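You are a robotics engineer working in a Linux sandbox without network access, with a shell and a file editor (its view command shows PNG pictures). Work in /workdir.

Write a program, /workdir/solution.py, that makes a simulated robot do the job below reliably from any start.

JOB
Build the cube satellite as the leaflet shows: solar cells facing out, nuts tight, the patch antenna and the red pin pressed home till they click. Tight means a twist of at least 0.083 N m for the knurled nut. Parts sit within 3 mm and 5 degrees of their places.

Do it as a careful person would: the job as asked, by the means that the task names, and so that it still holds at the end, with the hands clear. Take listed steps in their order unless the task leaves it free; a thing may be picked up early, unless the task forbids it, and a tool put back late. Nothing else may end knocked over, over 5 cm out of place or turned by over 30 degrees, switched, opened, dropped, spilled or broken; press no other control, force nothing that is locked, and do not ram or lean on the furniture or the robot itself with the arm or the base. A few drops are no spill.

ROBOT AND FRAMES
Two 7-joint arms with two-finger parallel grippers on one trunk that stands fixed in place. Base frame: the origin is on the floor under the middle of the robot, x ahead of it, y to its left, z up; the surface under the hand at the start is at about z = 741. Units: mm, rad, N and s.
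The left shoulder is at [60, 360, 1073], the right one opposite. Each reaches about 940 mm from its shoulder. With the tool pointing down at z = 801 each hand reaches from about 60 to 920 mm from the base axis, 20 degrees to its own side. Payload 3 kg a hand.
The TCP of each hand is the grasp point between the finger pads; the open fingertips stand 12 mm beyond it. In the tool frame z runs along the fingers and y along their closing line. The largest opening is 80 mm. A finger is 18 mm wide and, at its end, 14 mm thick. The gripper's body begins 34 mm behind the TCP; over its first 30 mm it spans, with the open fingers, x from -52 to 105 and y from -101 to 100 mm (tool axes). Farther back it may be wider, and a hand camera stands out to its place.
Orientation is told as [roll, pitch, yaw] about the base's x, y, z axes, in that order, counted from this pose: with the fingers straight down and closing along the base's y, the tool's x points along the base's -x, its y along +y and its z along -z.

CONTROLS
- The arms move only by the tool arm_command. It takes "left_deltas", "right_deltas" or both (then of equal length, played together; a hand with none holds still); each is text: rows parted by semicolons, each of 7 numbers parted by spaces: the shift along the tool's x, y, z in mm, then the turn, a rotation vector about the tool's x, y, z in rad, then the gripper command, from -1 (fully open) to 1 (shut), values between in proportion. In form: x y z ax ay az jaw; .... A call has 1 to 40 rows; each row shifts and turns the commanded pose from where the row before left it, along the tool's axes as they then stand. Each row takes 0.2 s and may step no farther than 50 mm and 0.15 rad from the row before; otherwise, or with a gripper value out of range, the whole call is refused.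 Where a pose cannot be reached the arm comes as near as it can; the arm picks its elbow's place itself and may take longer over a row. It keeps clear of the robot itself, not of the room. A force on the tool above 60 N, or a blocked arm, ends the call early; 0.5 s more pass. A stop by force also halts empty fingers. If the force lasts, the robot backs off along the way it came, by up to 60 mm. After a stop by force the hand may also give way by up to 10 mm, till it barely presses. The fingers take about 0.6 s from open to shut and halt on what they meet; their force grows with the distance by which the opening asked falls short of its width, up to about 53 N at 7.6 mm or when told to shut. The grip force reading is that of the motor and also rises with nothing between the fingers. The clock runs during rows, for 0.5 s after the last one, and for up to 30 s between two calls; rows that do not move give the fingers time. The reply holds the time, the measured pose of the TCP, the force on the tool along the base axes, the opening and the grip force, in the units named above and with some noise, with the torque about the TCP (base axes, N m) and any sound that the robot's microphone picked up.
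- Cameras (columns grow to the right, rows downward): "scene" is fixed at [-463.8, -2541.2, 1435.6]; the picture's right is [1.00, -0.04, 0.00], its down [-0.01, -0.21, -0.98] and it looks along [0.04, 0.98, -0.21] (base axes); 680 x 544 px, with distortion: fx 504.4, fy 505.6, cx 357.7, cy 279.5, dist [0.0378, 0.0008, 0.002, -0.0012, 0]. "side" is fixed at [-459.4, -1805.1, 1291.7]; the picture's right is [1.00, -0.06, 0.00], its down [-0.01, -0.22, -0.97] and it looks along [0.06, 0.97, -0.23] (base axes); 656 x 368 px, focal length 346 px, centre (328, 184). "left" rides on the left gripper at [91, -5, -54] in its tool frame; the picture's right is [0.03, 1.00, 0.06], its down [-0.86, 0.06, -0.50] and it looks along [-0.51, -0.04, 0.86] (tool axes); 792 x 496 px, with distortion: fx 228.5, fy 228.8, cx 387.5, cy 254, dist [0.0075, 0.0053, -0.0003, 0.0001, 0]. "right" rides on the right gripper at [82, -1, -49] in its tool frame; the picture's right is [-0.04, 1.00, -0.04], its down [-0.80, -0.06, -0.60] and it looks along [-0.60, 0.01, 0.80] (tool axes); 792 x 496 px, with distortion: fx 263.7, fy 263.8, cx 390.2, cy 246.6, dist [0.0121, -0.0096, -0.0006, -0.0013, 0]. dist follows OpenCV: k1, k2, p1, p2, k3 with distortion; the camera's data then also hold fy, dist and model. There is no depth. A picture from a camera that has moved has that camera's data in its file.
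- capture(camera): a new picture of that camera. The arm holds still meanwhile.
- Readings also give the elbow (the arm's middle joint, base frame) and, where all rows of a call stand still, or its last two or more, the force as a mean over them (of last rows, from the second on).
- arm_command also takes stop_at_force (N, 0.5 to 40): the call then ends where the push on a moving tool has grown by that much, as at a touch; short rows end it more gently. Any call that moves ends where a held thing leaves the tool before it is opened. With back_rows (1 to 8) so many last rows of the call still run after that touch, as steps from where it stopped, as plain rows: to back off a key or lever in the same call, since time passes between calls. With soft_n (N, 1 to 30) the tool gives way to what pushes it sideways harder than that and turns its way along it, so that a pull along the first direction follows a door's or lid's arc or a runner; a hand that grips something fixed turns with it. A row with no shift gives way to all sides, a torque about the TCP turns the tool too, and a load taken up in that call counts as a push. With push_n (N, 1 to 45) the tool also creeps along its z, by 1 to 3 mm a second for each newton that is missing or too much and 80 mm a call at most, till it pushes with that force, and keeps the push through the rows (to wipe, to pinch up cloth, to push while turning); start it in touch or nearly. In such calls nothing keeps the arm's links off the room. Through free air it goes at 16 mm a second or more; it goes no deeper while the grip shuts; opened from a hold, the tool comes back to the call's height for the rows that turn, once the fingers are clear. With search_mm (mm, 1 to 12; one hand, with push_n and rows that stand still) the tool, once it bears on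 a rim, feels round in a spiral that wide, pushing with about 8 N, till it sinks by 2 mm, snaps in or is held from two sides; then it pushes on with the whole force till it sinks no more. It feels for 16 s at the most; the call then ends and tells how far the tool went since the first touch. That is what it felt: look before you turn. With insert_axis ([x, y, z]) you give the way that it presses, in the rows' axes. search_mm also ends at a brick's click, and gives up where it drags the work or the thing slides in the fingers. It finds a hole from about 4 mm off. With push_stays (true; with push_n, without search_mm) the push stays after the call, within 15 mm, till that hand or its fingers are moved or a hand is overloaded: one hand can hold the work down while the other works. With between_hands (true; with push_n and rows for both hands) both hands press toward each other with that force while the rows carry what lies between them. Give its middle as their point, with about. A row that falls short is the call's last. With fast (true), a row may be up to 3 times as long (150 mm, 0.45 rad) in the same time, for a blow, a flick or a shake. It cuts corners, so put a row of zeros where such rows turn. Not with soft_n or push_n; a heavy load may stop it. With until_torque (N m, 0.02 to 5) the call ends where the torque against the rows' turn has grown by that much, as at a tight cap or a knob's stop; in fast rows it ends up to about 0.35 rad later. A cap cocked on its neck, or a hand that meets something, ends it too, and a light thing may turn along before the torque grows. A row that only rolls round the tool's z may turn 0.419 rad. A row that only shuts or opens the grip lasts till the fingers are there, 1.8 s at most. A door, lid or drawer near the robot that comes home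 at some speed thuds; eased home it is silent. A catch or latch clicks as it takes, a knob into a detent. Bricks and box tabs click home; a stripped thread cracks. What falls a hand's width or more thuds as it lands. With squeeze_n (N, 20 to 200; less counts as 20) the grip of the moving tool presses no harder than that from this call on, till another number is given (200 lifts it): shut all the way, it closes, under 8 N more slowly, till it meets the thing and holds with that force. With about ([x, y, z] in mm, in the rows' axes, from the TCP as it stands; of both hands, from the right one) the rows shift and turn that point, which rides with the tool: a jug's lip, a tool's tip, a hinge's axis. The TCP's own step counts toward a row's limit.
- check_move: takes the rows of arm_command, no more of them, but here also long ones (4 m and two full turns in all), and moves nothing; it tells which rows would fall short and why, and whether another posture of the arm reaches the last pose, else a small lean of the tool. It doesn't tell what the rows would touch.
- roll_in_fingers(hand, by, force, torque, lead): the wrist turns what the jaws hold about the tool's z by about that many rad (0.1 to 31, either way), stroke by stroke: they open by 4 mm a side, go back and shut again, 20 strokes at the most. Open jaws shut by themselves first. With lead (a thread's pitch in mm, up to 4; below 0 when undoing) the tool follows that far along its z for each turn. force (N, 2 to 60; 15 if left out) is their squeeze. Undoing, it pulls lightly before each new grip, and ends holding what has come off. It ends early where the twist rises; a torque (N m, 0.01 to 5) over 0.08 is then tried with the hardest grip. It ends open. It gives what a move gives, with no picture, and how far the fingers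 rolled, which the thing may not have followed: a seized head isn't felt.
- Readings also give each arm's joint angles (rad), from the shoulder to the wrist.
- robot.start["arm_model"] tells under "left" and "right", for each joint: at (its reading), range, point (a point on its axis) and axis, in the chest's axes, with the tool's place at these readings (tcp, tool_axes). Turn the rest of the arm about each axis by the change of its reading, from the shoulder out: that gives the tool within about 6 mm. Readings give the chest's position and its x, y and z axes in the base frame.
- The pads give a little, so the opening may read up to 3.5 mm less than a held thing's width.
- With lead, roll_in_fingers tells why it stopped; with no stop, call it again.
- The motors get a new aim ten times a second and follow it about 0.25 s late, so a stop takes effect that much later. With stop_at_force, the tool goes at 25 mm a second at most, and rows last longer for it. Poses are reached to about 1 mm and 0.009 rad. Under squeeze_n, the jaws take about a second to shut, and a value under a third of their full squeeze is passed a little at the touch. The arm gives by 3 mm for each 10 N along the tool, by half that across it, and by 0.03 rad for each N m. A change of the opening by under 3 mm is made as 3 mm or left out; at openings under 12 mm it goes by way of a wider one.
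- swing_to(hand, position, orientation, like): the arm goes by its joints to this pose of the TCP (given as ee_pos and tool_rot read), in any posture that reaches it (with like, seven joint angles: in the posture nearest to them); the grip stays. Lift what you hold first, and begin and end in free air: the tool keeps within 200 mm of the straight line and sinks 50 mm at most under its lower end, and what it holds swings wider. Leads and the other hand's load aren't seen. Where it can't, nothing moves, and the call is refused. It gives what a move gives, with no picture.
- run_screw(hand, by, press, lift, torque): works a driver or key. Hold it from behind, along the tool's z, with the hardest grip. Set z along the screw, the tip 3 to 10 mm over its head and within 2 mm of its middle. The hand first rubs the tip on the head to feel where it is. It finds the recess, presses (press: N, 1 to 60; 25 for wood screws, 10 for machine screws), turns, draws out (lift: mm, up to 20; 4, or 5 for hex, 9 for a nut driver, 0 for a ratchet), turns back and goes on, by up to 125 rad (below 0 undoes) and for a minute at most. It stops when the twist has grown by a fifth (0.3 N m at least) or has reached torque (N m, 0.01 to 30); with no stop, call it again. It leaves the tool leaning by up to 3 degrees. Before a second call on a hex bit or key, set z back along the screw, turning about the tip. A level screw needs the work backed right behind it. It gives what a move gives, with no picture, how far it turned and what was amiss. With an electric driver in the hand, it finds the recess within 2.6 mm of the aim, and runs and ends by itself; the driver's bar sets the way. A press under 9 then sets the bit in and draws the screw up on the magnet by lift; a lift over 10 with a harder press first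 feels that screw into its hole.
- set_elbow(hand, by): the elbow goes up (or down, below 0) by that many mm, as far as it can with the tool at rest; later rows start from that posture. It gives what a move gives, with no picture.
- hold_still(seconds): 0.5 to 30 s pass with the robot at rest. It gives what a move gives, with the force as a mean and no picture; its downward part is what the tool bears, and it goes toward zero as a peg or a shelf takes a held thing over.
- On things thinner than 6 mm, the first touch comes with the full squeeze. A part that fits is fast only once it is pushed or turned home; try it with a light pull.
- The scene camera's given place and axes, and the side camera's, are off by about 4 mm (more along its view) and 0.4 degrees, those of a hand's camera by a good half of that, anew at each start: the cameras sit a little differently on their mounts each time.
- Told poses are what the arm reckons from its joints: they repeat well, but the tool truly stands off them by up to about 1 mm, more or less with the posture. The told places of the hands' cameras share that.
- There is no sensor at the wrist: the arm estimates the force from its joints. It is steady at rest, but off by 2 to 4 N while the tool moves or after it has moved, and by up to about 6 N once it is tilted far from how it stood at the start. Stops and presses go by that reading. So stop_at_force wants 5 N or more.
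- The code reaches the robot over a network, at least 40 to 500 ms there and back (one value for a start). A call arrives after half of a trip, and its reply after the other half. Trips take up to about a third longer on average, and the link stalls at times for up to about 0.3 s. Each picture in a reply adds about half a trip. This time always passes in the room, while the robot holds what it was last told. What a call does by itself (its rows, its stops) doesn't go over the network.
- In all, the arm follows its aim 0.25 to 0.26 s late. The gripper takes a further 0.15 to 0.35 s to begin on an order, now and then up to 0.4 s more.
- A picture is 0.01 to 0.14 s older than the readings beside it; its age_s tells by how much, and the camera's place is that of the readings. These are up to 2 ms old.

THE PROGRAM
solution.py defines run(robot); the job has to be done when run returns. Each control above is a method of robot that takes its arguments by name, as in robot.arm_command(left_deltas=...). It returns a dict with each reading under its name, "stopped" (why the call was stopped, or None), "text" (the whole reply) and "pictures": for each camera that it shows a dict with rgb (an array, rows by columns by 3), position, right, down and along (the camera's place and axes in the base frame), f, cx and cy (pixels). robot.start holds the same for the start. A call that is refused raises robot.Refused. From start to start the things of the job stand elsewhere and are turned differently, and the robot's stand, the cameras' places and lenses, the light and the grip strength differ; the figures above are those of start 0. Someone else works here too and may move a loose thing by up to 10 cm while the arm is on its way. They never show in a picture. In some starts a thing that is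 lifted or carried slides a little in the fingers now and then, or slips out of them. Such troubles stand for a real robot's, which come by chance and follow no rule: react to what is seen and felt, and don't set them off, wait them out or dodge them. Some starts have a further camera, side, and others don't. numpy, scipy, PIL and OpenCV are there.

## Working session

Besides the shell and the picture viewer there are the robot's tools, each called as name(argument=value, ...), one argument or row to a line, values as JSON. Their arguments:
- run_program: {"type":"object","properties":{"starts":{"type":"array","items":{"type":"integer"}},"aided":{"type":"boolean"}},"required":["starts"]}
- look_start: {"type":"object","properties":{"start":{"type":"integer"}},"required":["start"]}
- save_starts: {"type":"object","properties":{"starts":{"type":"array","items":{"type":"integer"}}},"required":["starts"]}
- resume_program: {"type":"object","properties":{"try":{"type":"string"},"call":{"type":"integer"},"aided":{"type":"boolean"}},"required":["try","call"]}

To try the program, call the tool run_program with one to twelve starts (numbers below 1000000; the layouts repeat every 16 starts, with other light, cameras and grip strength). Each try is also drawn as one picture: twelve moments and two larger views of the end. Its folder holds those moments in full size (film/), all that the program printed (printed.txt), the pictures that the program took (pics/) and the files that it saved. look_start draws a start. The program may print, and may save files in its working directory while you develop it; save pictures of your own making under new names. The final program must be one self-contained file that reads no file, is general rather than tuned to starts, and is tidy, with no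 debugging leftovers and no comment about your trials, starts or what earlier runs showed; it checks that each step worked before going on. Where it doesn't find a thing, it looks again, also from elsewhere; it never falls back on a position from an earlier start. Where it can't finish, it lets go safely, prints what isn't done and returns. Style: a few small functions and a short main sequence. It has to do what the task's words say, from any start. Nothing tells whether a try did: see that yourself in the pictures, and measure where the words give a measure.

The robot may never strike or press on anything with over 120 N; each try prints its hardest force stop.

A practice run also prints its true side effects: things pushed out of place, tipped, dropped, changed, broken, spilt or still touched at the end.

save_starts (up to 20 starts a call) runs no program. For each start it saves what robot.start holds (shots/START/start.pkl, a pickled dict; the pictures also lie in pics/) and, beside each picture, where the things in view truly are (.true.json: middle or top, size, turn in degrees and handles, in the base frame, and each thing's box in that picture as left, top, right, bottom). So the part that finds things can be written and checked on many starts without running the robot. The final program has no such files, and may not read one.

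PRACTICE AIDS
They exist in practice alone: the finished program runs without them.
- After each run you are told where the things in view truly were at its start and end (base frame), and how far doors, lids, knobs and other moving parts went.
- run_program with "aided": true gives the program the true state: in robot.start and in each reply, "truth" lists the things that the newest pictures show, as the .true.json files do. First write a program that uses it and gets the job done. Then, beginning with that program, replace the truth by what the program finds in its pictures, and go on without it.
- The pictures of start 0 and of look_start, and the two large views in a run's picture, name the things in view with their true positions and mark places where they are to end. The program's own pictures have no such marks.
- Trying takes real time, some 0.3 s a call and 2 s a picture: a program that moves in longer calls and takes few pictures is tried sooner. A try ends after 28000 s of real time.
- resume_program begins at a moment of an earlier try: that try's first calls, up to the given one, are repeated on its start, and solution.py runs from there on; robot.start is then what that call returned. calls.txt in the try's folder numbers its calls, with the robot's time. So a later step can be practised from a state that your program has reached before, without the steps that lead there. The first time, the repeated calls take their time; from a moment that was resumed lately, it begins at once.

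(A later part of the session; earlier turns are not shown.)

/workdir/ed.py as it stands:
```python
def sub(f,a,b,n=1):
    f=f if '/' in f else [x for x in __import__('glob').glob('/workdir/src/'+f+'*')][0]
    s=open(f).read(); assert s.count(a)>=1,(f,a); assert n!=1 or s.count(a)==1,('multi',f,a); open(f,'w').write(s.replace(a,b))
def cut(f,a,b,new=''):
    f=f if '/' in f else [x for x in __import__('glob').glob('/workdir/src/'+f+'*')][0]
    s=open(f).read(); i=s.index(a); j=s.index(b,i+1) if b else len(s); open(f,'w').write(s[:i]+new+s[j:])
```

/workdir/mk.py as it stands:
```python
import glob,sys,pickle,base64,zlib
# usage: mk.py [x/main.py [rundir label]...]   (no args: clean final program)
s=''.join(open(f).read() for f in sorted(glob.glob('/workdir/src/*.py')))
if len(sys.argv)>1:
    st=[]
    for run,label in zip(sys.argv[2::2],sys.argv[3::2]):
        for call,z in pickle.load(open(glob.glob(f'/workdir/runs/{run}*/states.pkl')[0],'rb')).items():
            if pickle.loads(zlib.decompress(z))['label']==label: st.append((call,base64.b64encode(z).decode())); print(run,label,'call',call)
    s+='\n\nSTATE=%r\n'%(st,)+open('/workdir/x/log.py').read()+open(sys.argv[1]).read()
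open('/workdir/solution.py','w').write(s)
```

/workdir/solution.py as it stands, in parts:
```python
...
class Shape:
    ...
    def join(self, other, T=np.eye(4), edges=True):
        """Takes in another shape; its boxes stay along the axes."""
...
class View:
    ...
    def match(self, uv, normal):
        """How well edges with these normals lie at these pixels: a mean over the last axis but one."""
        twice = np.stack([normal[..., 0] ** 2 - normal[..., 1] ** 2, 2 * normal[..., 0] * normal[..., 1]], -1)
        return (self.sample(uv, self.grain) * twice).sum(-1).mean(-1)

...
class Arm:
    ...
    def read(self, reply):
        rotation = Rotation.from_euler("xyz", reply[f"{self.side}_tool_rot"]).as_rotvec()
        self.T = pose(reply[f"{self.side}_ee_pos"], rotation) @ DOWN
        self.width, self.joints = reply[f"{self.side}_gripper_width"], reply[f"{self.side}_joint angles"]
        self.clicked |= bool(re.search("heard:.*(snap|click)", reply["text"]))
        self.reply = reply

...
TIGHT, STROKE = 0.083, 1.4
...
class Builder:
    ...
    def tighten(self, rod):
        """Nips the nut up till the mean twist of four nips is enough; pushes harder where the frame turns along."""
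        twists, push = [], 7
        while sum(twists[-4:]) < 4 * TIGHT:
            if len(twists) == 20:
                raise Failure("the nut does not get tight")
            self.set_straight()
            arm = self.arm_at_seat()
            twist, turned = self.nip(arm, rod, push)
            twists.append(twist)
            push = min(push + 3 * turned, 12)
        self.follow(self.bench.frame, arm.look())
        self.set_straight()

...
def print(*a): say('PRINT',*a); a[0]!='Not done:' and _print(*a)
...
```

run_program(
  starts=[132,54,100,68],
  aided=true,
)

```text
start 132: the program ran to its end; ended at 1420 s after 673 calls; force stops 0; side effects: none; picture: runs/056_start132/film.png
truly, at the start (base frame, mm): satellite frame middle [668.0, 68.0, 792.0], turned 22.0 degrees; battery board middle [735.0, 299.0, 750.0], turned 101.0 degrees; spacer bar middle [765.0, -185.0, 749.0], turned 128.0 degrees; spacer bar middle [769.0, -242.0, 749.0], turned -1.0 degrees; computer board middle [724.0, 412.0, 750.0], turned -169.0 degrees; spacer bar middle [831.0, -268.0, 749.0], turned 130.0 degrees; spacer bar middle [861.0, -296.0, 749.0], turned 105.0 degrees; radio board middle [598.0, 287.0, 743.0], turned 76.0 degrees; antenna deck middle [600.0, 404.0, 759.0], turned 51.0 degrees; solar panel middle [752.0, -47.0, 781.0], turned -73.0 degrees; solar panel middle [784.0, -38.0, 781.0], turned -73.0 degrees; solar panel middle [815.0, -28.0, 781.0], turned -73.0 degrees; solar panel middle [846.0, -19.0, 781.0], turned -73.0 degrees; knurled nut middle [722.0, -246.0, 744.0], turned 103.0 degrees; knurled nut middle [740.0, -301.0, 744.0], turned -123.0 degrees; knurled nut middle [767.0, -337.0, 744.0], turned 2.0 degrees
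truly, at the end (base frame, mm): satellite frame middle [615.0, 105.0, 792.0], turned -10.0 degrees; battery board middle [615.0, 105.0, 766.0], turned -10.0 degrees; spacer bar middle [646.0, 104.0, 767.0], turned 171.0 degrees; spacer bar middle [585.0, 110.0, 767.0], turned -10.0 degrees; computer board middle [616.0, 106.0, 794.0], turned -10.0 degrees; spacer bar middle [585.0, 111.0, 795.0], turned 170.0 degrees; spacer bar middle [646.0, 104.0, 795.0], turned 170.0 degrees; radio board middle [615.0, 106.0, 816.0], turned -10.0 degrees; antenna deck middle [615.0, 105.0, 833.0], turned -10.0 degrees; solar panel middle [743.0, -3.0, 781.0], turned -25.0 degrees; solar panel middle [757.0, 27.0, 781.0], turned -25.0 degrees; solar panel middle [770.0, 54.0, 781.0], turned -25.0 degrees; solar panel middle [785.0, 83.0, 781.0], turned -25.0 degrees; knurled nut middle [590.0, 138.0, 847.0], turned -83.0 degrees; knurled nut middle [651.0, 131.0, 847.0], turned 50.0 degrees; knurled nut middle [767.0, -337.0, 744.0], turned 2.0 degrees
p7 0.06 23/7 | p7 0.11 344/6 | p7 0.07 312/4 | p7 0.12T 287/-5 | tight
p7 -0.03 153/5 | p7 0.11 115/4 | p7 0.05 86/2 | p7 0.24T 60/-10 | tight
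Not done: putting the rack back
[]

start 54: the program ran to its end; ended at 1237 s after 561 calls; force stops 0; side effects: none; picture: runs/056_start54/film.png
truly, at the start (base frame, mm): satellite frame middle [688.0, 39.0, 809.0], turned -88.0 degrees; battery board middle [886.0, 323.0, 767.0], turned -74.0 degrees; spacer bar middle [830.0, -350.0, 767.0], turned 102.0 degrees; spacer bar middle [809.0, -387.0, 767.0], turned 66.0 degrees; computer board middle [889.0, 186.0, 767.0], turned -55.0 degrees; spacer bar middle [782.0, -433.0, 767.0], turned -88.0 degrees; spacer bar middle [805.0, -471.0, 767.0], turned -55.0 degrees; radio board middle [747.0, 202.0, 761.0], turned -33.0 degrees; antenna deck middle [764.0, 367.0, 776.0], turned -2.0 degrees; solar panel middle [715.0, -170.0, 798.0], turned -94.0 degrees; solar panel middle [747.0, -172.0, 798.0], turned -94.0 degrees; solar panel middle [780.0, -174.0, 798.0], turned -94.0 degrees; solar panel middle [812.0, -177.0, 798.0], turned -94.0 degrees; knurled nut middle [762.0, -332.0, 762.0], turned -23.0 degrees; knurled nut middle [750.0, -363.0, 762.0], turned 69.0 degrees; knurled nut middle [737.0, -391.0, 762.0], turned 107.0 degrees
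truly, at the end (base frame, mm): satellite frame middle [681.0, 13.0, 809.0], turned -111.0 degrees; battery board middle [681.0, 14.0, 784.0], turned -111.0 degrees; spacer bar middle [673.0, -16.0, 812.0], turned -111.0 degrees; spacer bar middle [673.0, -17.0, 785.0], turned -111.0 degrees; computer board middle [681.0, 13.0, 811.0], turned -111.0 degrees; radio board middle [681.0, 13.0, 833.0], turned -111.0 degrees; antenna deck middle [681.0, 13.0, 850.0], turned -111.0 degrees; solar panel middle [715.0, -170.0, 798.0], turned -94.0 degrees; solar panel middle [747.0, -172.0, 798.0], turned -94.0 degrees; solar panel middle [780.0, -174.0, 798.0], turned -94.0 degrees; solar panel middle [812.0, -177.0, 798.0], turned -94.0 degrees; knurled nut middle [762.0, -332.0, 762.0], turned -23.0 degrees; knurled nut middle [750.0, -363.0, 762.0], turned 69.0 degrees; knurled nut middle [699.0, -26.0, 863.0], turned -162.0 degrees; knurled nut middle [717.0, 32.0, 863.0], turned -19.0 degrees; patch antenna middle [678.0, -373.0, 759.0], turned 75.0 degrees
p7 0.14 108/-104 | p7 0.16 99/-105 | p7 0.11 92/-108 | tight
p7 0.14 323/-110 | p7 0.14 314/-110 | p7 0.15 309/-111 | tight
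[]

start 100: the program ran to its end; ended at 1278 s after 732 calls; force stops 0; side effects: none; picture: runs/056_start100/film.png
truly, at the start (base frame, mm): satellite frame middle [668.0, 68.0, 792.0], turned 22.0 degrees; battery board middle [735.0, 299.0, 750.0], turned 101.0 degrees; spacer bar middle [765.0, -185.0, 749.0], turned 128.0 degrees; spacer bar middle [769.0, -242.0, 749.0], turned -1.0 degrees; computer board middle [724.0, 412.0, 750.0], turned -169.0 degrees; spacer bar middle [831.0, -268.0, 749.0], turned 130.0 degrees; spacer bar middle [861.0, -296.0, 749.0], turned 105.0 degrees; radio board middle [598.0, 287.0, 743.0], turned 76.0 degrees; antenna deck middle [600.0, 404.0, 759.0], turned 51.0 degrees; solar panel middle [752.0, -47.0, 781.0], turned -73.0 degrees; solar panel middle [784.0, -38.0, 781.0], turned -73.0 degrees; solar panel middle [815.0, -28.0, 781.0], turned -73.0 degrees; solar panel middle [846.0, -19.0, 781.0], turned -73.0 degrees; knurled nut middle [722.0, -246.0, 744.0], turned 103.0 degrees; knurled nut middle [740.0, -301.0, 744.0], turned -123.0 degrees; knurled nut middle [767.0, -337.0, 744.0], turned 2.0 degrees
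truly, at the end (base frame, mm): satellite frame middle [603.0, 96.0, 792.0], turned -21.0 degrees; battery board middle [602.0, 96.0, 766.0], turned -21.0 degrees; spacer bar middle [633.0, 88.0, 768.0], turned 159.0 degrees; spacer bar middle [574.0, 107.0, 768.0], turned -22.0 degrees; computer board middle [602.0, 97.0, 794.0], turned -21.0 degrees; spacer bar middle [574.0, 107.0, 796.0], turned 159.0 degrees; spacer bar middle [632.0, 89.0, 796.0], turned 159.0 degrees; radio board middle [603.0, 97.0, 816.0], turned -21.0 degrees; antenna deck middle [602.0, 97.0, 833.0], turned -21.0 degrees; solar panel middle [746.0, -8.0, 781.0], turned -26.0 degrees; solar panel middle [760.0, 21.0, 781.0], turned -26.0 degrees; solar panel middle [775.0, 50.0, 781.0], turned -26.0 degrees; solar panel middle [789.0, 79.0, 781.0], turned -26.0 degrees; knurled nut middle [584.0, 133.0, 847.0], turned -28.0 degrees; knurled nut middle [643.0, 115.0, 847.0], turned 73.0 degrees; knurled nut middle [767.0, -337.0, 744.0], turned 2.0 degrees
p7 0.15 19/-15 | p7 0.12 6/-16 | p7 0.18 352/-17 | tight
p7 0.02 139/-19 | p7 0.04 127/-19 | p7 0.03 118/-19 | p7 0.08 111/-19 | p7 0.12 104/-19 | p7 0.10 99/-21 | p7 0.06 94/-21 | tight
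Not done: putting the rack back
[]

start 68: the program ran to its end; ended at 1164 s after 582 calls; force stops 0; side effects: none; picture: runs/056_start68/film.png
truly, at the start (base frame, mm): satellite frame middle [668.0, 68.0, 792.0], turned 22.0 degrees; battery board middle [735.0, 299.0, 750.0], turned 101.0 degrees; spacer bar middle [765.0, -185.0, 749.0], turned 128.0 degrees; spacer bar middle [769.0, -242.0, 749.0], turned -1.0 degrees; computer board middle [724.0, 412.0, 750.0], turned -169.0 degrees; spacer bar middle [831.0, -268.0, 749.0], turned 130.0 degrees; spacer bar middle [861.0, -296.0, 749.0], turned 105.0 degrees; radio board middle [598.0, 287.0, 743.0], turned 76.0 degrees; antenna deck middle [600.0, 404.0, 759.0], turned 51.0 degrees; solar panel middle [752.0, -47.0, 781.0], turned -73.0 degrees; solar panel middle [784.0, -38.0, 781.0], turned -73.0 degrees; solar panel middle [815.0, -28.0, 781.0], turned -73.0 degrees; solar panel middle [846.0, -19.0, 781.0], turned -73.0 degrees; knurled nut middle [722.0, -246.0, 744.0], turned 103.0 degrees; knurled nut middle [740.0, -301.0, 744.0], turned -123.0 degrees; knurled nut middle [767.0, -337.0, 744.0], turned 2.0 degrees
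truly, at the end (base frame, mm): satellite frame middle [622.0, 101.0, 792.0], turned 5.0 degrees; battery board middle [622.0, 101.0, 766.0], turned 5.0 degrees; spacer bar middle [653.0, 107.0, 767.0], turned -175.0 degrees; spacer bar middle [592.0, 99.0, 767.0], turned 5.0 degrees; computer board middle [623.0, 101.0, 794.0], turned 5.0 degrees; spacer bar middle [592.0, 99.0, 795.0], turned -175.0 degrees; spacer bar middle [653.0, 108.0, 795.0], turned -175.0 degrees; radio board middle [622.0, 101.0, 816.0], turned 4.0 degrees; antenna deck middle [622.0, 101.0, 833.0], turned 5.0 degrees; solar panel middle [744.0, -7.0, 781.0], turned -26.0 degrees; solar panel middle [759.0, 22.0, 781.0], turned -26.0 degrees; solar panel middle [774.0, 50.0, 781.0], turned -26.0 degrees; solar panel middle [790.0, 81.0, 781.0], turned -26.0 degrees; knurled nut middle [589.0, 127.0, 847.0], turned -84.0 degrees; knurled nut middle [651.0, 135.0, 847.0], turned 11.0 degrees; knurled nut middle [767.0, -337.0, 744.0], turned 2.0 degrees
p7 0.18 302/-17 | p7 0.22 271/-19 | tight
p7 0.10 60/7 | p7 0.19 23/6 | p7 0.19 6/5 | tight
Not done: putting the rack back
[]
```

```bash
cd /workdir && python3 - <<'EOF'
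from ed import *
sub('i_','''        """Nips the nut up till the mean twist of four nips is enough; pushes harder where the frame turns along."""
        twists, push = [], 7
        while sum(twists[-4:]) < 4 * TIGHT:
''','''        """Nips the nut up till the mean twist of four nips is well over TIGHT, or over it where no more is to be had."""
        twists, push = [], 7
        while sum(twists[-4:]) / 4 < TIGHT * (1.5 if len(twists) < 7 else 1):
''')
EOF
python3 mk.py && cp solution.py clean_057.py
python3 - <<'EOF'
import ast,re,collections
s=open('/workdir/solution.py').read(); t=ast.parse(s)
names=collections.Counter(re.findall(r'[A-Za-z_]\w*',s))
defs=[n.name for n in ast.walk(t) if isinstance(n,(ast.FunctionDef,ast.ClassDef))]+[x.id for n in t.body if isinstance(n,ast.Assign) for tg in n.targets for x in ast.walk(tg) if isinstance(x,ast.Name)]+[a.asname or a.name for n in t.body if isinstance(n,(ast.Import,ast.ImportFrom)) for a in n.names]
print('unused',[d for d in defs if names[d]<2]); print('longest line',max(map(len,s.split('\n'))),'lines',s.count('\n'))
print([l.strip() for l in s.split('\n') if re.search(r'\bopen\(|truth|pickle|debug|trial|\bNIP\b|print\(',l)])
EOF
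sed -n 1,22p solution.py
```

```text
unused ['run']
longest line 135 lines 1801
['def footprint(things, margin):', 'standing = footprint([thing for thing in self.things() if thing.T[2, 3] < self.table + 2], 4)', 'around = footprint([thing], 10) & ~footprint([thing], 3)', 'allowed = near_mat & (GRID[..., 0] < 1000) & (self.ground < 12) & ~footprint(self.things(), 2)', 'if (self.missing(kind) and not footprint(known, 2)[cells(thing.T[:3, 3])]', 'free = distance_to(footprint(bench.things(thing), 0) | (bench.ground > 0) | ~bench.mat | blocked)', 'points = [swept[~footprint([grip.part], 4)[cells(swept)]], *map(grip.skin, way)]', 'if not useful() or (footprint([thing], 3) & footprint(bench.things(thing), 0)).any():', 'return footprint([replace(rack, T=T) for T in between(rack.T, goal, 13)], 0)', 'free = distance_to((bench.ground > 0) | ~bench.mat) + 10 * footprint([rack], 2)', 'parts = distance_to(footprint(bench.things(frame, rack), 0))', 'needed = lane | footprint([replace(frame, T=stand)], 0)', 'if (footprint([part], 10) & needed).any() or (not handy() and handy(np.eye(4), rack.T)):', 'if (footprint([frame], 3) & lane).any() or not grip_to(bench, arms, rack, goal):', 'print("Trouble:", trouble)', 'print("Not done:", step.kind.name)', 'print("Not done: putting the rack back")', 'print("Stopped:", reason)']
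"""Builds the cube satellite with two arms, guided by the hand cameras."""
import re
from contextlib import contextmanager, suppress
from copy import copy
from dataclasses import dataclass, field, replace
from functools import cached_property, lru_cache
from itertools import product

import cv2
import numpy as np
from scipy import ndimage
from scipy.spatial.transform import Rotation

X, Y, Z = np.eye(3)


class Trouble(Exception):
    """A step that did not work out, but may be tried again."""


class Failure(Exception):
    """The job cannot go on."""
```

run_program(
  starts=[132,146,147,148],
)

```text
start 132: the program ran to its end; ended at 3049 s after 1357 calls; force stops 0; side effects: none; picture: runs/057_start132/film.png
truly, at the start (base frame, mm): satellite frame middle [668.0, 68.0, 792.0], turned 22.0 degrees; battery board middle [735.0, 299.0, 750.0], turned 101.0 degrees; spacer bar middle [765.0, -185.0, 749.0], turned 128.0 degrees; spacer bar middle [769.0, -242.0, 749.0], turned -1.0 degrees; computer board middle [724.0, 412.0, 750.0], turned -169.0 degrees; spacer bar middle [831.0, -268.0, 749.0], turned 130.0 degrees; spacer bar middle [861.0, -296.0, 749.0], turned 105.0 degrees; radio board middle [598.0, 287.0, 743.0], turned 76.0 degrees; antenna deck middle [600.0, 404.0, 759.0], turned 51.0 degrees; solar panel middle [752.0, -47.0, 781.0], turned -73.0 degrees; solar panel middle [784.0, -38.0, 781.0], turned -73.0 degrees; solar panel middle [815.0, -28.0, 781.0], turned -73.0 degrees; solar panel middle [846.0, -19.0, 781.0], turned -73.0 degrees; knurled nut middle [722.0, -246.0, 744.0], turned 103.0 degrees; knurled nut middle [740.0, -301.0, 744.0], turned -123.0 degrees; knurled nut middle [767.0, -337.0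, 744.0], turned 2.0 degrees
truly, at the end (base frame, mm): satellite frame middle [619.0, 102.0, 792.0], turned 7.0 degrees; battery board middle [619.0, 102.0, 766.0], turned 6.0 degrees; computer board middle [619.0, 102.0, 794.0], turned 7.0 degrees; radio board middle [619.0, 102.0, 816.0], turned 7.0 degrees; antenna deck middle [619.0, 102.0, 833.0], turned 7.0 degrees; solar panel middle [624.0, 59.0, 792.0], turned 7.0 degrees; solar panel middle [614.0, 146.0, 792.0], turned -173.0 degrees; solar panel middle [575.0, 97.0, 792.0], turned -83.0 degrees; solar panel middle [663.0, 107.0, 792.0], turned 97.0 degrees; knurled nut middle [585.0, 127.0, 847.0], turned 11.0 degrees; knurled nut middle [646.0, 137.0, 847.0], turned 151.0 degrees; knurled nut middle [592.0, 71.0, 847.0], turned -79.0 degrees; knurled nut middle [652.0, 82.0, 847.0], turned -116.0 degrees; patch antenna middle [619.0, 102.0, 856.0], turned 7.0 degrees; safety pin middle [623.0, 69.0, 848.0], turned -49.0 degrees; pink kit tray middle [671.0, 354.0, 738.0], turned -88.0 degrees
Trouble: the frame is not where it was expected

start 146: the program ran to its end; ended at 2314 s after 1168 calls; force stops 0; side effects: none; picture: runs/057_start146/film.png
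truly, at the start (base frame, mm): satellite frame middle [837.0, 9.0, 797.0], turned -30.0 degrees; battery board middle [873.0, 294.0, 754.0], turned -13.0 degrees; spacer bar middle [809.0, -275.0, 753.0], turned 68.0 degrees; spacer bar middle [810.0, -304.0, 753.0], turned -116.0 degrees; computer board middle [857.0, 419.0, 754.0], turned -151.0 degrees; spacer bar middle [815.0, -338.0, 753.0], turned -109.0 degrees; spacer bar middle [800.0, -401.0, 753.0], turned -147.0 degrees; radio board middle [770.0, 246.0, 747.0], turned 104.0 degrees; antenna deck middle [741.0, 400.0, 763.0], turned 93.0 degrees; solar panel middle [707.0, -152.0, 785.0], turned -100.0 degrees; solar panel middle [740.0, -158.0, 785.0], turned -100.0 degrees; solar panel middle [773.0, -164.0, 785.0], turned -100.0 degrees; solar panel middle [806.0, -169.0, 785.0], turned -100.0 degrees; knurled nut middle [749.0, -239.0, 748.0], turned 167.0 degrees; knurled nut middle [711.0, -315.0, 748.0], turned -73.0 degrees; knurled nut middle [736.0, -338.0, 748.0], turned 24.0 degrees
truly, at the end (base frame, mm): satellite frame middle [672.0, 27.0, 797.0], turned -20.0 degrees; battery board middle [672.0, 27.0, 771.0], turned -20.0 degrees; spacer bar middle [642.0, 38.0, 800.0], turned -19.0 degrees; spacer bar middle [703.0, 20.0, 772.0], turned 160.0 degrees; computer board middle [672.0, 27.0, 799.0], turned -20.0 degrees; spacer bar middle [703.0, 20.0, 800.0], turned 160.0 degrees; spacer bar middle [642.0, 38.0, 772.0], turned 161.0 degrees; radio board middle [672.0, 27.0, 822.0], turned -20.0 degrees; antenna deck middle [672.0, 27.0, 839.0], turned -20.0 degrees; solar panel middle [657.0, -15.0, 797.0], turned -20.0 degrees; solar panel middle [688.0, 70.0, 797.0], turned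 160.0 degrees; solar panel middle [629.0, 42.0, 797.0], turned -110.0 degrees; solar panel middle [715.0, 12.0, 797.0], turned 70.0 degrees; knurled nut middle [694.0, -7.0, 853.0], turned 14.0 degrees; knurled nut middle [652.0, 65.0, 853.0], turned 143.0 degrees; knurled nut middle [633.0, 11.0, 853.0], turned -117.0 degrees
Trouble: a thing slipped from the fingers
Trouble: a thing slipped from the fingers

start 147: the program ran to its end; ended at 2599 s after 1520 calls; force stops 0; side effects: none; picture: runs/057_start147/film.png
truly, at the start (base frame, mm): satellite frame middle [782.0, 80.0, 809.0], turned -107.0 degrees; battery board middle [788.0, -414.0, 765.0], turned -172.0 degrees; spacer bar middle [792.0, 275.0, 765.0], turned 147.0 degrees; spacer bar middle [755.0, 303.0, 765.0], turned -180.0 degrees; computer board middle [789.0, -287.0, 765.0], turned 130.0 degrees; spacer bar middle [713.0, 297.0, 765.0], turned -21.0 degrees; spacer bar middle [659.0, 287.0, 765.0], turned -180.0 degrees; radio board middle [646.0, -399.0, 759.0], turned -41.0 degrees; antenna deck middle [668.0, -274.0, 775.0], turned -93.0 degrees; solar panel middle [732.0, -65.0, 797.0], turned -101.0 degrees; solar panel middle [765.0, -72.0, 797.0], turned -101.0 degrees; solar panel middle [798.0, -79.0, 797.0], turned -101.0 degrees; solar panel middle [831.0, -85.0, 797.0], turned -101.0 degrees; knurled nut middle [800.0, 349.0, 760.0], turned 58.0 degrees; knurled nut middle [753.0, 365.0, 760.0], turned -104.0 degrees; knurled nut middle [700.0, 354.0, 760.0], turned -12.0 degrees
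truly, at the end (base frame, mm): satellite frame middle [649.0, 62.0, 809.0], turned -96.0 degrees; battery board middle [649.0, 62.0, 782.0], turned -96.0 degrees; spacer bar middle [650.0, 31.0, 812.0], turned -96.0 degrees; computer board middle [649.0, 62.0, 811.0], turned -96.0 degrees; spacer bar middle [650.0, 30.0, 784.0], turned 84.0 degrees; radio board middle [650.0, 63.0, 833.0], turned -96.0 degrees; antenna deck middle [649.0, 62.0, 851.0], turned -96.0 degrees; solar panel middle [605.0, 67.0, 808.0], turned -96.0 degrees; solar panel middle [644.0, 17.0, 808.0], turned -6.0 degrees; solar panel middle [654.0, 107.0, 808.0], turned 174.0 degrees; solar panel middle [694.0, 57.0, 808.0], turned 84.0 degrees; knurled nut middle [621.0, 33.0, 865.0], turned 5.0 degrees; knurled nut middle [624.0, 97.0, 865.0], turned -143.0 degrees; knurled nut middle [678.0, 27.0, 865.0], turned -66.0 degrees; knurled nut middle [682.0, 90.0, 865.0], turned -124.0 degrees; patch antenna middle [649.0, 62.0, 875.0], turned -6.0 degrees

start 148: the program ran to its end; ended at 2585 s after 1114 calls; force stops 0; side effects: none; picture: runs/057_start148/film.png
truly, at the start (base frame, mm): satellite frame middle [668.0, 68.0, 792.0], turned 22.0 degrees; battery board middle [735.0, 299.0, 750.0], turned 101.0 degrees; spacer bar middle [765.0, -185.0, 749.0], turned 128.0 degrees; spacer bar middle [769.0, -242.0, 749.0], turned -1.0 degrees; computer board middle [724.0, 412.0, 750.0], turned -169.0 degrees; spacer bar middle [831.0, -268.0, 749.0], turned 130.0 degrees; spacer bar middle [861.0, -296.0, 749.0], turned 105.0 degrees; radio board middle [598.0, 287.0, 743.0], turned 76.0 degrees; antenna deck middle [600.0, 404.0, 759.0], turned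 51.0 degrees; solar panel middle [752.0, -47.0, 781.0], turned -73.0 degrees; solar panel middle [784.0, -38.0, 781.0], turned -73.0 degrees; solar panel middle [815.0, -28.0, 781.0], turned -73.0 degrees; solar panel middle [846.0, -19.0, 781.0], turned -73.0 degrees; knurled nut middle [722.0, -246.0, 744.0], turned 103.0 degrees; knurled nut middle [740.0, -301.0, 744.0], turned -123.0 degrees; knurled nut middle [767.0, -337.0, 744.0], turned 2.0 degrees
truly, at the end (base frame, mm): satellite frame middle [619.0, 91.0, 792.0], turned -8.0 degrees; battery board middle [619.0, 91.0, 766.0], turned -8.0 degrees; computer board middle [619.0, 91.0, 794.0], turned -8.0 degrees; spacer bar middle [589.0, 96.0, 796.0], turned 171.0 degrees; spacer bar middle [650.0, 90.0, 796.0], turned 172.0 degrees; radio board middle [619.0, 91.0, 816.0], turned -8.0 degrees; antenna deck middle [619.0, 91.0, 833.0], turned -8.0 degrees; solar panel middle [613.0, 48.0, 792.0], turned -8.0 degrees; solar panel middle [625.0, 135.0, 792.0], turned 172.0 degrees; solar panel middle [575.0, 97.0, 792.0], turned -98.0 degrees; solar panel middle [663.0, 85.0, 792.0], turned 82.0 degrees; knurled nut middle [592.0, 123.0, 847.0], turned -61.0 degrees; knurled nut middle [654.0, 118.0, 847.0], turned 91.0 degrees; knurled nut middle [584.0, 68.0, 847.0], turned -143.0 degrees; knurled nut middle [646.0, 63.0, 847.0], turned -177.0 degrees; patch antenna middle [619.0, 91.0, 856.0], turned -8.0 degrees
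Trouble: the red pin is not where it was expected
```

```bash
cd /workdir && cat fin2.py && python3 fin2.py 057
```

```text
# fin2.py RUN.. : satellite in the last film frame (found by the magenta marks of the large view) and in the second large view
import sys,glob,cv2,numpy as np
cols=[]
for d in sorted(sum((glob.glob(f'runs/{r}_*') for r in sys.argv[1:]),[])):
    F=cv2.imread(d+'/film.png')[600:]; e=cv2.imread(sorted(glob.glob(d+'/film/*.png'))[-1])
    def spot(f):
        m=(f[...,0]>200)&(f[...,2]>200)&(f[...,1]<90); return np.median(np.argwhere(m),0)[::-1] if m.any() else np.array([100.,100])
    def cut(im,c,h): return cv2.resize(cv2.getRectSubPix(im,(2*h,2*h),tuple(map(float,c))),(340,340),interpolation=cv2.INTER_CUBIC)
    a=cut(e,spot(F[:,:640]),22); b=cut(F[:,640:],spot(F[:,640:]),90); cv2.putText(a,d[-3:],(8,24),0,.8,(0,0,255),2); cols.append(np.vstack([a,b]))
cv2.imwrite('v/t.png',np.vstack([np.hstack(cols[i:i+4]) for i in range(0,len(cols),4)]))
```

View /workdir/v/t.png

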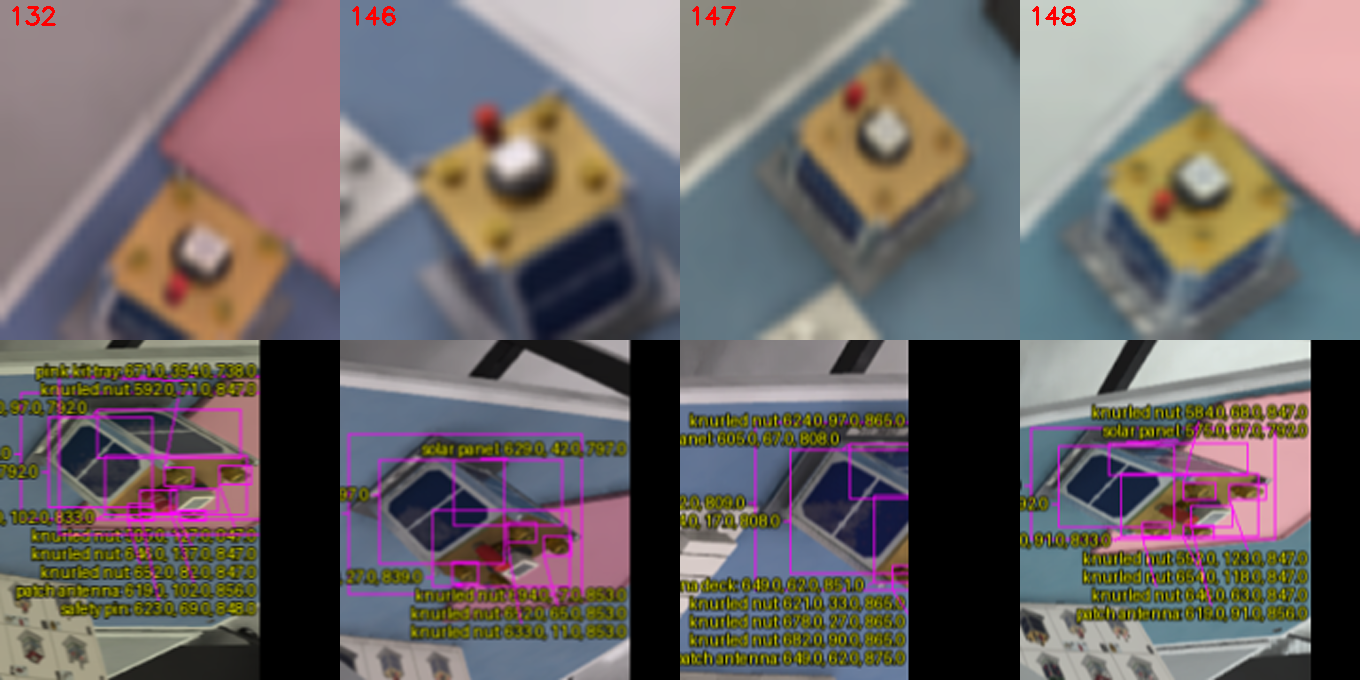

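```bash
cd /workdir && cat > nips.py <<'EOF'
import sys,glob,re
for d in sorted(sum((glob.glob(f'runs/{r}_*') for r in sys.argv[1:]),[])):
    s=''.join({'arm_command':'a','capture':'c','roll_in_fingers':'R'}.get(l.split()[3].strip(':,'),'s') for l in open(d+'/calls.txt') if re.match(r'\d+ [\d.]+ s \w',l))
    s=re.sub('a{25,}','N',s); s=re.sub('[acs]','',s)
    print(d,[(len(a),len(b)) for a,b in re.findall('(R+)(N*)',s)])
EOF
python3 nips.py 057; cmp solution.py clean_057.py && echo same
```

```text
runs/057_start132 [(4, 4), (4, 4), (4, 4), (4, 4)]
runs/057_start146 [(4, 3), (4, 3), (4, 4), (4, 4)]
runs/057_start147 [(5, 4), (5, 7), (5, 7), (5, 7)]
runs/057_start148 [(6, 2), (6, 2), (6, 2), (6, 2)]
same
```

run_program(
  starts=[149,150,151,152],
)

```text
start 149: the program ran to its end; ended at 2224 s after 1020 calls; force stops 0; side effects: none; picture: runs/058_start149/film.png
truly, at the start (base frame, mm): satellite frame middle [705.0, 78.0, 812.0], turned -111.0 degrees; battery board middle [791.0, 274.0, 768.0], turned 91.0 degrees; spacer bar middle [781.0, -252.0, 767.0], turned 78.0 degrees; spacer bar middle [790.0, -285.0, 767.0], turned 88.0 degrees; computer board middle [646.0, 391.0, 768.0], turned -179.0 degrees; spacer bar middle [785.0, -324.0, 767.0], turned 73.0 degrees; spacer bar middle [800.0, -367.0, 767.0], turned 101.0 degrees; radio board middle [659.0, 270.0, 762.0], turned -27.0 degrees; antenna deck middle [771.0, 393.0, 778.0], turned 66.0 degrees; solar panel middle [761.0, -71.0, 801.0], turned -93.0 degrees; solar panel middle [795.0, -73.0, 801.0], turned -93.0 degrees; solar panel middle [829.0, -75.0, 801.0], turned -93.0 degrees; solar panel middle [863.0, -77.0, 801.0], turned -93.0 degrees; knurled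 nut middle [718.0, -216.0, 762.0], turned 132.0 degrees; knurled nut middle [700.0, -260.0, 762.0], turned 116.0 degrees; knurled nut middle [707.0, -307.0, 762.0], turned 43.0 degrees
truly, at the end (base frame, mm): satellite frame middle [651.0, 79.0, 812.0], turned -84.0 degrees; battery board middle [650.0, 79.0, 786.0], turned -84.0 degrees; spacer bar middle [658.0, 47.0, 816.0], turned 96.0 degrees; spacer bar middle [658.0, 47.0, 787.0], turned -85.0 degrees; computer board middle [651.0, 79.0, 815.0], turned -84.0 degrees; spacer bar middle [647.0, 111.0, 787.0], turned -85.0 degrees; spacer bar middle [647.0, 111.0, 816.0], turned -84.0 degrees; radio board middle [651.0, 79.0, 838.0], turned -84.0 degrees; antenna deck middle [650.0, 79.0, 856.0], turned -84.0 degrees; solar panel middle [605.0, 74.0, 812.0], turned -84.0 degrees; solar panel middle [655.0, 33.0, 812.0], turned 6.0 degrees; solar panel middle [646.0, 125.0, 812.0], turned -174.0 degrees; solar panel middle [696.0, 83.0, 812.0], turned 96.0 degrees; knurled nut middle [618.0, 108.0, 870.0], turned 121.0 degrees; knurled nut middle [677.0, 114.0, 870.0], turned 125.0 degrees; knurled nut middle [832.0, -62.0, 781.0], turned -38.0 degrees
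Trouble: the radio board is not where it was expected
Trouble: a thing slipped from the fingers
Trouble: a thing slipped from the fingers
Trouble: there is no knurled nut to be taken
Trouble: there is no knurled nut to be taken
Trouble: there is no knurled nut to be taken
Trouble: there is no knurled nut to be taken
Trouble: there is no knurled nut to be taken
Trouble: there is no knurled nut to be taken
Trouble: there is no knurled nut to be taken
Trouble: there is no knurled nut to be taken
Stopped: the troubles do not end
Not done: knurled nut
Not done: red pin
Not done: patch antenna

start 150: the program ran to its end; ended at 3317 s after 2122 calls; force stops 0; side effects: none; picture: runs/058_start150/film.png
truly, at the start (base frame, mm): satellite frame middle [688.0, 39.0, 809.0], turned -88.0 degrees; battery board middle [886.0, 323.0, 767.0], turned -74.0 degrees; spacer bar middle [830.0, -350.0, 767.0], turned 102.0 degrees; spacer bar middle [809.0, -387.0, 767.0], turned 66.0 degrees; computer board middle [889.0, 186.0, 767.0], turned -55.0 degrees; spacer bar middle [782.0, -433.0, 767.0], turned -88.0 degrees; spacer bar middle [805.0, -471.0, 767.0], turned -55.0 degrees; radio board middle [747.0, 202.0, 761.0], turned -33.0 degrees; antenna deck middle [764.0, 367.0, 776.0], turned -2.0 degrees; solar panel middle [715.0, -170.0, 798.0], turned -94.0 degrees; solar panel middle [747.0, -172.0, 798.0], turned -94.0 degrees; solar panel middle [780.0, -174.0, 798.0], turned -94.0 degrees; solar panel middle [812.0, -177.0, 798.0], turned -94.0 degrees; knurled nut middle [762.0, -332.0, 762.0], turned -23.0 degrees; knurled nut middle [750.0, -363.0, 762.0], turned 69.0 degrees; knurled nut middle [737.0, -391.0, 762.0], turned 107.0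 degrees
truly, at the end (base frame, mm): satellite frame middle [680.0, 20.0, 809.0], turned -117.0 degrees; battery board middle [679.0, 21.0, 784.0], turned -117.0 degrees; computer board middle [680.0, 19.0, 811.0], turned -117.0 degrees; radio board middle [679.0, 20.0, 833.0], turned -117.0 degrees; antenna deck middle [679.0, 20.0, 850.0], turned -116.0 degrees; solar panel middle [640.0, 40.0, 809.0], turned -117.0 degrees; solar panel middle [660.0, -19.0, 809.0], turned -27.0 degrees; solar panel middle [699.0, 59.0, 809.0], turned 153.0 degrees; solar panel middle [718.0, 1.0, 809.0], turned 63.0 degrees; knurled nut middle [644.0, 3.0, 863.0], turned 165.0 degrees; knurled nut middle [668.0, 60.0, 863.0], turned -165.0 degrees; knurled nut middle [694.0, -22.0, 863.0], turned -157.0 degrees; knurled nut middle [718.0, 35.0, 863.0], turned 25.0 degrees; patch antenna middle [679.0, 20.0, 873.0], turned -116.0 degrees; safety pin middle [650.0, 35.0, 864.0], turned -133.0 degrees

start 151: the program ran to its end; ended at 2277 s after 1127 calls; force stops 0; side effects: none; picture: runs/058_start151/film.png
truly, at the start (base frame, mm): satellite frame middle [631.0, -86.0, 799.0], turned 95.0 degrees; battery board middle [661.0, 322.0, 756.0], turned -1.0 degrees; spacer bar middle [771.0, -315.0, 756.0], turned -109.0 degrees; spacer bar middle [741.0, -334.0, 756.0], turned 54.0 degrees; computer board middle [814.0, 192.0, 756.0], turned 31.0 degrees; spacer bar middle [749.0, -373.0, 756.0], turned 87.0 degrees; spacer bar middle [733.0, -421.0, 756.0], turned 50.0 degrees; radio board middle [684.0, 163.0, 750.0], turned -176.0 degrees; antenna deck middle [790.0, 309.0, 765.0], turned 59.0 degrees; solar panel middle [815.0, -55.0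, 787.0], turned -108.0 degrees; solar panel middle [847.0, -65.0, 787.0], turned -108.0 degrees; solar panel middle [878.0, -75.0, 787.0], turned -108.0 degrees; solar panel middle [910.0, -85.0, 787.0], turned -108.0 degrees; knurled nut middle [695.0, -298.0, 751.0], turned -40.0 degrees; knurled nut middle [669.0, -309.0, 751.0], turned -7.0 degrees; knurled nut middle [689.0, -364.0, 751.0], turned 106.0 degrees
truly, at the end (base frame, mm): satellite frame middle [654.0, -42.0, 799.0], turned 65.0 degrees; battery board middle [654.0, -41.0, 773.0], turned 65.0 degrees; spacer bar middle [664.0, -11.0, 802.0], turned -115.0 degrees; computer board middle [654.0, -42.0, 801.0], turned 65.0 degrees; radio board middle [654.0, -41.0, 823.0], turned 65.0 degrees; antenna deck middle [654.0, -41.0, 840.0], turned 65.0 degrees; solar panel middle [694.0, -60.0, 798.0], turned 65.0 degrees; solar panel middle [672.0, -1.0, 799.0], turned 155.0 degrees; solar panel middle [613.0, -23.0, 798.0], turned -115.0 degrees; solar panel middle [635.0, -82.0, 799.0], turned -25.0 degrees; knurled nut middle [689.0, -24.0, 854.0], turned -142.0 degrees; knurled nut middle [615.0, -58.0, 854.0], turned -101.0 degrees; knurled nut middle [666.0, -82.0, 854.0], turned 32.0 degrees; knurled nut middle [638.0, 0.0, 854.0], turned 44.0 degrees; patch antenna middle [654.0, -41.0, 864.0], turned -25.0 degrees; safety pin middle [685.0, -56.0, 855.0], turned -109.0 degrees
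Trouble: the frame is not where it was expected

start 152: the program ran to its end; ended at 2409 s after 1240 calls; force stops 0; side effects: none; picture: runs/058_start152/film.png
truly, at the start (base frame, mm): satellite frame middle [786.0, 24.0, 803.0], turned 88.0 degrees; battery board middle [777.0, 228.0, 758.0], turned 73.0 degrees; spacer bar middle [801.0, -257.0, 757.0], turned -72.0 degrees; spacer bar middle [798.0, -313.0, 757.0], turned 105.0 degrees; computer board middle [663.0, 411.0, 758.0], turned 68.0 degrees; spacer bar middle [765.0, -348.0, 757.0], turned 90.0 degrees; spacer bar middle [795.0, -393.0, 757.0], turned 80.0 degrees; radio board middle [627.0, 267.0, 751.0], turned 145.0 degrees; antenna deck middle [806.0, 380.0, 768.0], turned -101.0 degrees; solar panel middle [803.0, -131.0, 791.0], turned -69.0 degrees; solar panel middle [836.0, -119.0, 791.0], turned -69.0 degrees; solar panel middle [868.0, -107.0, 791.0], turned -69.0 degrees; solar panel middle [900.0, -94.0, 791.0], turned -69.0 degrees; knurled nut middle [730.0, -256.0, 752.0], turned 71.0 degrees; knurled nut middle [734.0, -292.0, 752.0], turned 123.0 degrees; knurled nut middle [707.0, -333.0, 752.0], turned -35.0 degrees
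truly, at the end (base frame, mm): satellite frame middle [670.0, 57.0, 803.0], turned 47.0 degrees; battery board middle [670.0, 57.0, 776.0], turned 47.0 degrees; spacer bar middle [689.0, 83.0, 807.0], turned -133.0 degrees; spacer bar middle [690.0, 83.0, 777.0], turned 47.0 degrees; computer board middle [670.0, 57.0, 805.0], turned 47.0 degrees; spacer bar middle [648.0, 33.0, 807.0], turned 47.0 degrees; spacer bar middle [648.0, 33.0, 777.0], turned 48.0 degrees; radio board middle [670.0, 57.0, 828.0], turned 47.0 degrees; antenna deck middle [670.0, 57.0, 847.0], turned 47.0 degrees; solar panel middle [704.0, 25.0, 803.0], turned 47.0 degrees; solar panel middle [637.0, 89.0, 803.0], turned -133.0 degrees; solar panel middle [639.0, 23.0, 803.0], turned -43.0 degrees; solar panel middle [702.0, 91.0, 803.0], turned 137.0 degrees; knurled nut middle [711.0, 63.0, 861.0], turned -116.0 degrees; knurled nut middle [670.0, 13.0, 861.0], turned 36.0 degrees; knurled nut middle [668.0, 104.0, 861.0], turned -128.0 degrees
```

```bash
cd /workdir && python3 nips.py 058 && python3 fin2.py 058 && cat pv.py && ls runs/058_start149/pics | tail -8
```

```text
runs/058_start149 [(4, 4), (4, 4), (4, 3)]
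runs/058_start150 [(4, 16), (6, 7), (6, 14), (4, 8)]
runs/058_start151 [(5, 3), (5, 2), (5, 2), (5, 4)]
runs/058_start152 [(5, 3), (5, 4), (5, 4), (5, 4)]
import sys,cv2,numpy as np,glob
d=glob.glob(f'/workdir/runs/{sys.argv[1]}*')[0]; cols=int(sys.argv[2]); ims=[]
for a in sys.argv[3:]:
    im=cv2.imread(glob.glob(f'{d}/pics/{int(a):03d}_[lr]*.png')[0])[::-1,::-1].copy(); cv2.putText(im,a,(8,24),0,.8,(0,0,255),2); ims.append(im)
while len(ims)%cols: ims.append(0*ims[0])
cv2.imwrite('/workdir/v/t.png',np.vstack([np.hstack(ims[i:i+cols]) for i in range(0,len(ims),cols)]))
942_right.json
942_right.png
946_right.json
946_right.png
974_right.json
974_right.png
978_right.json
978_right.png
```

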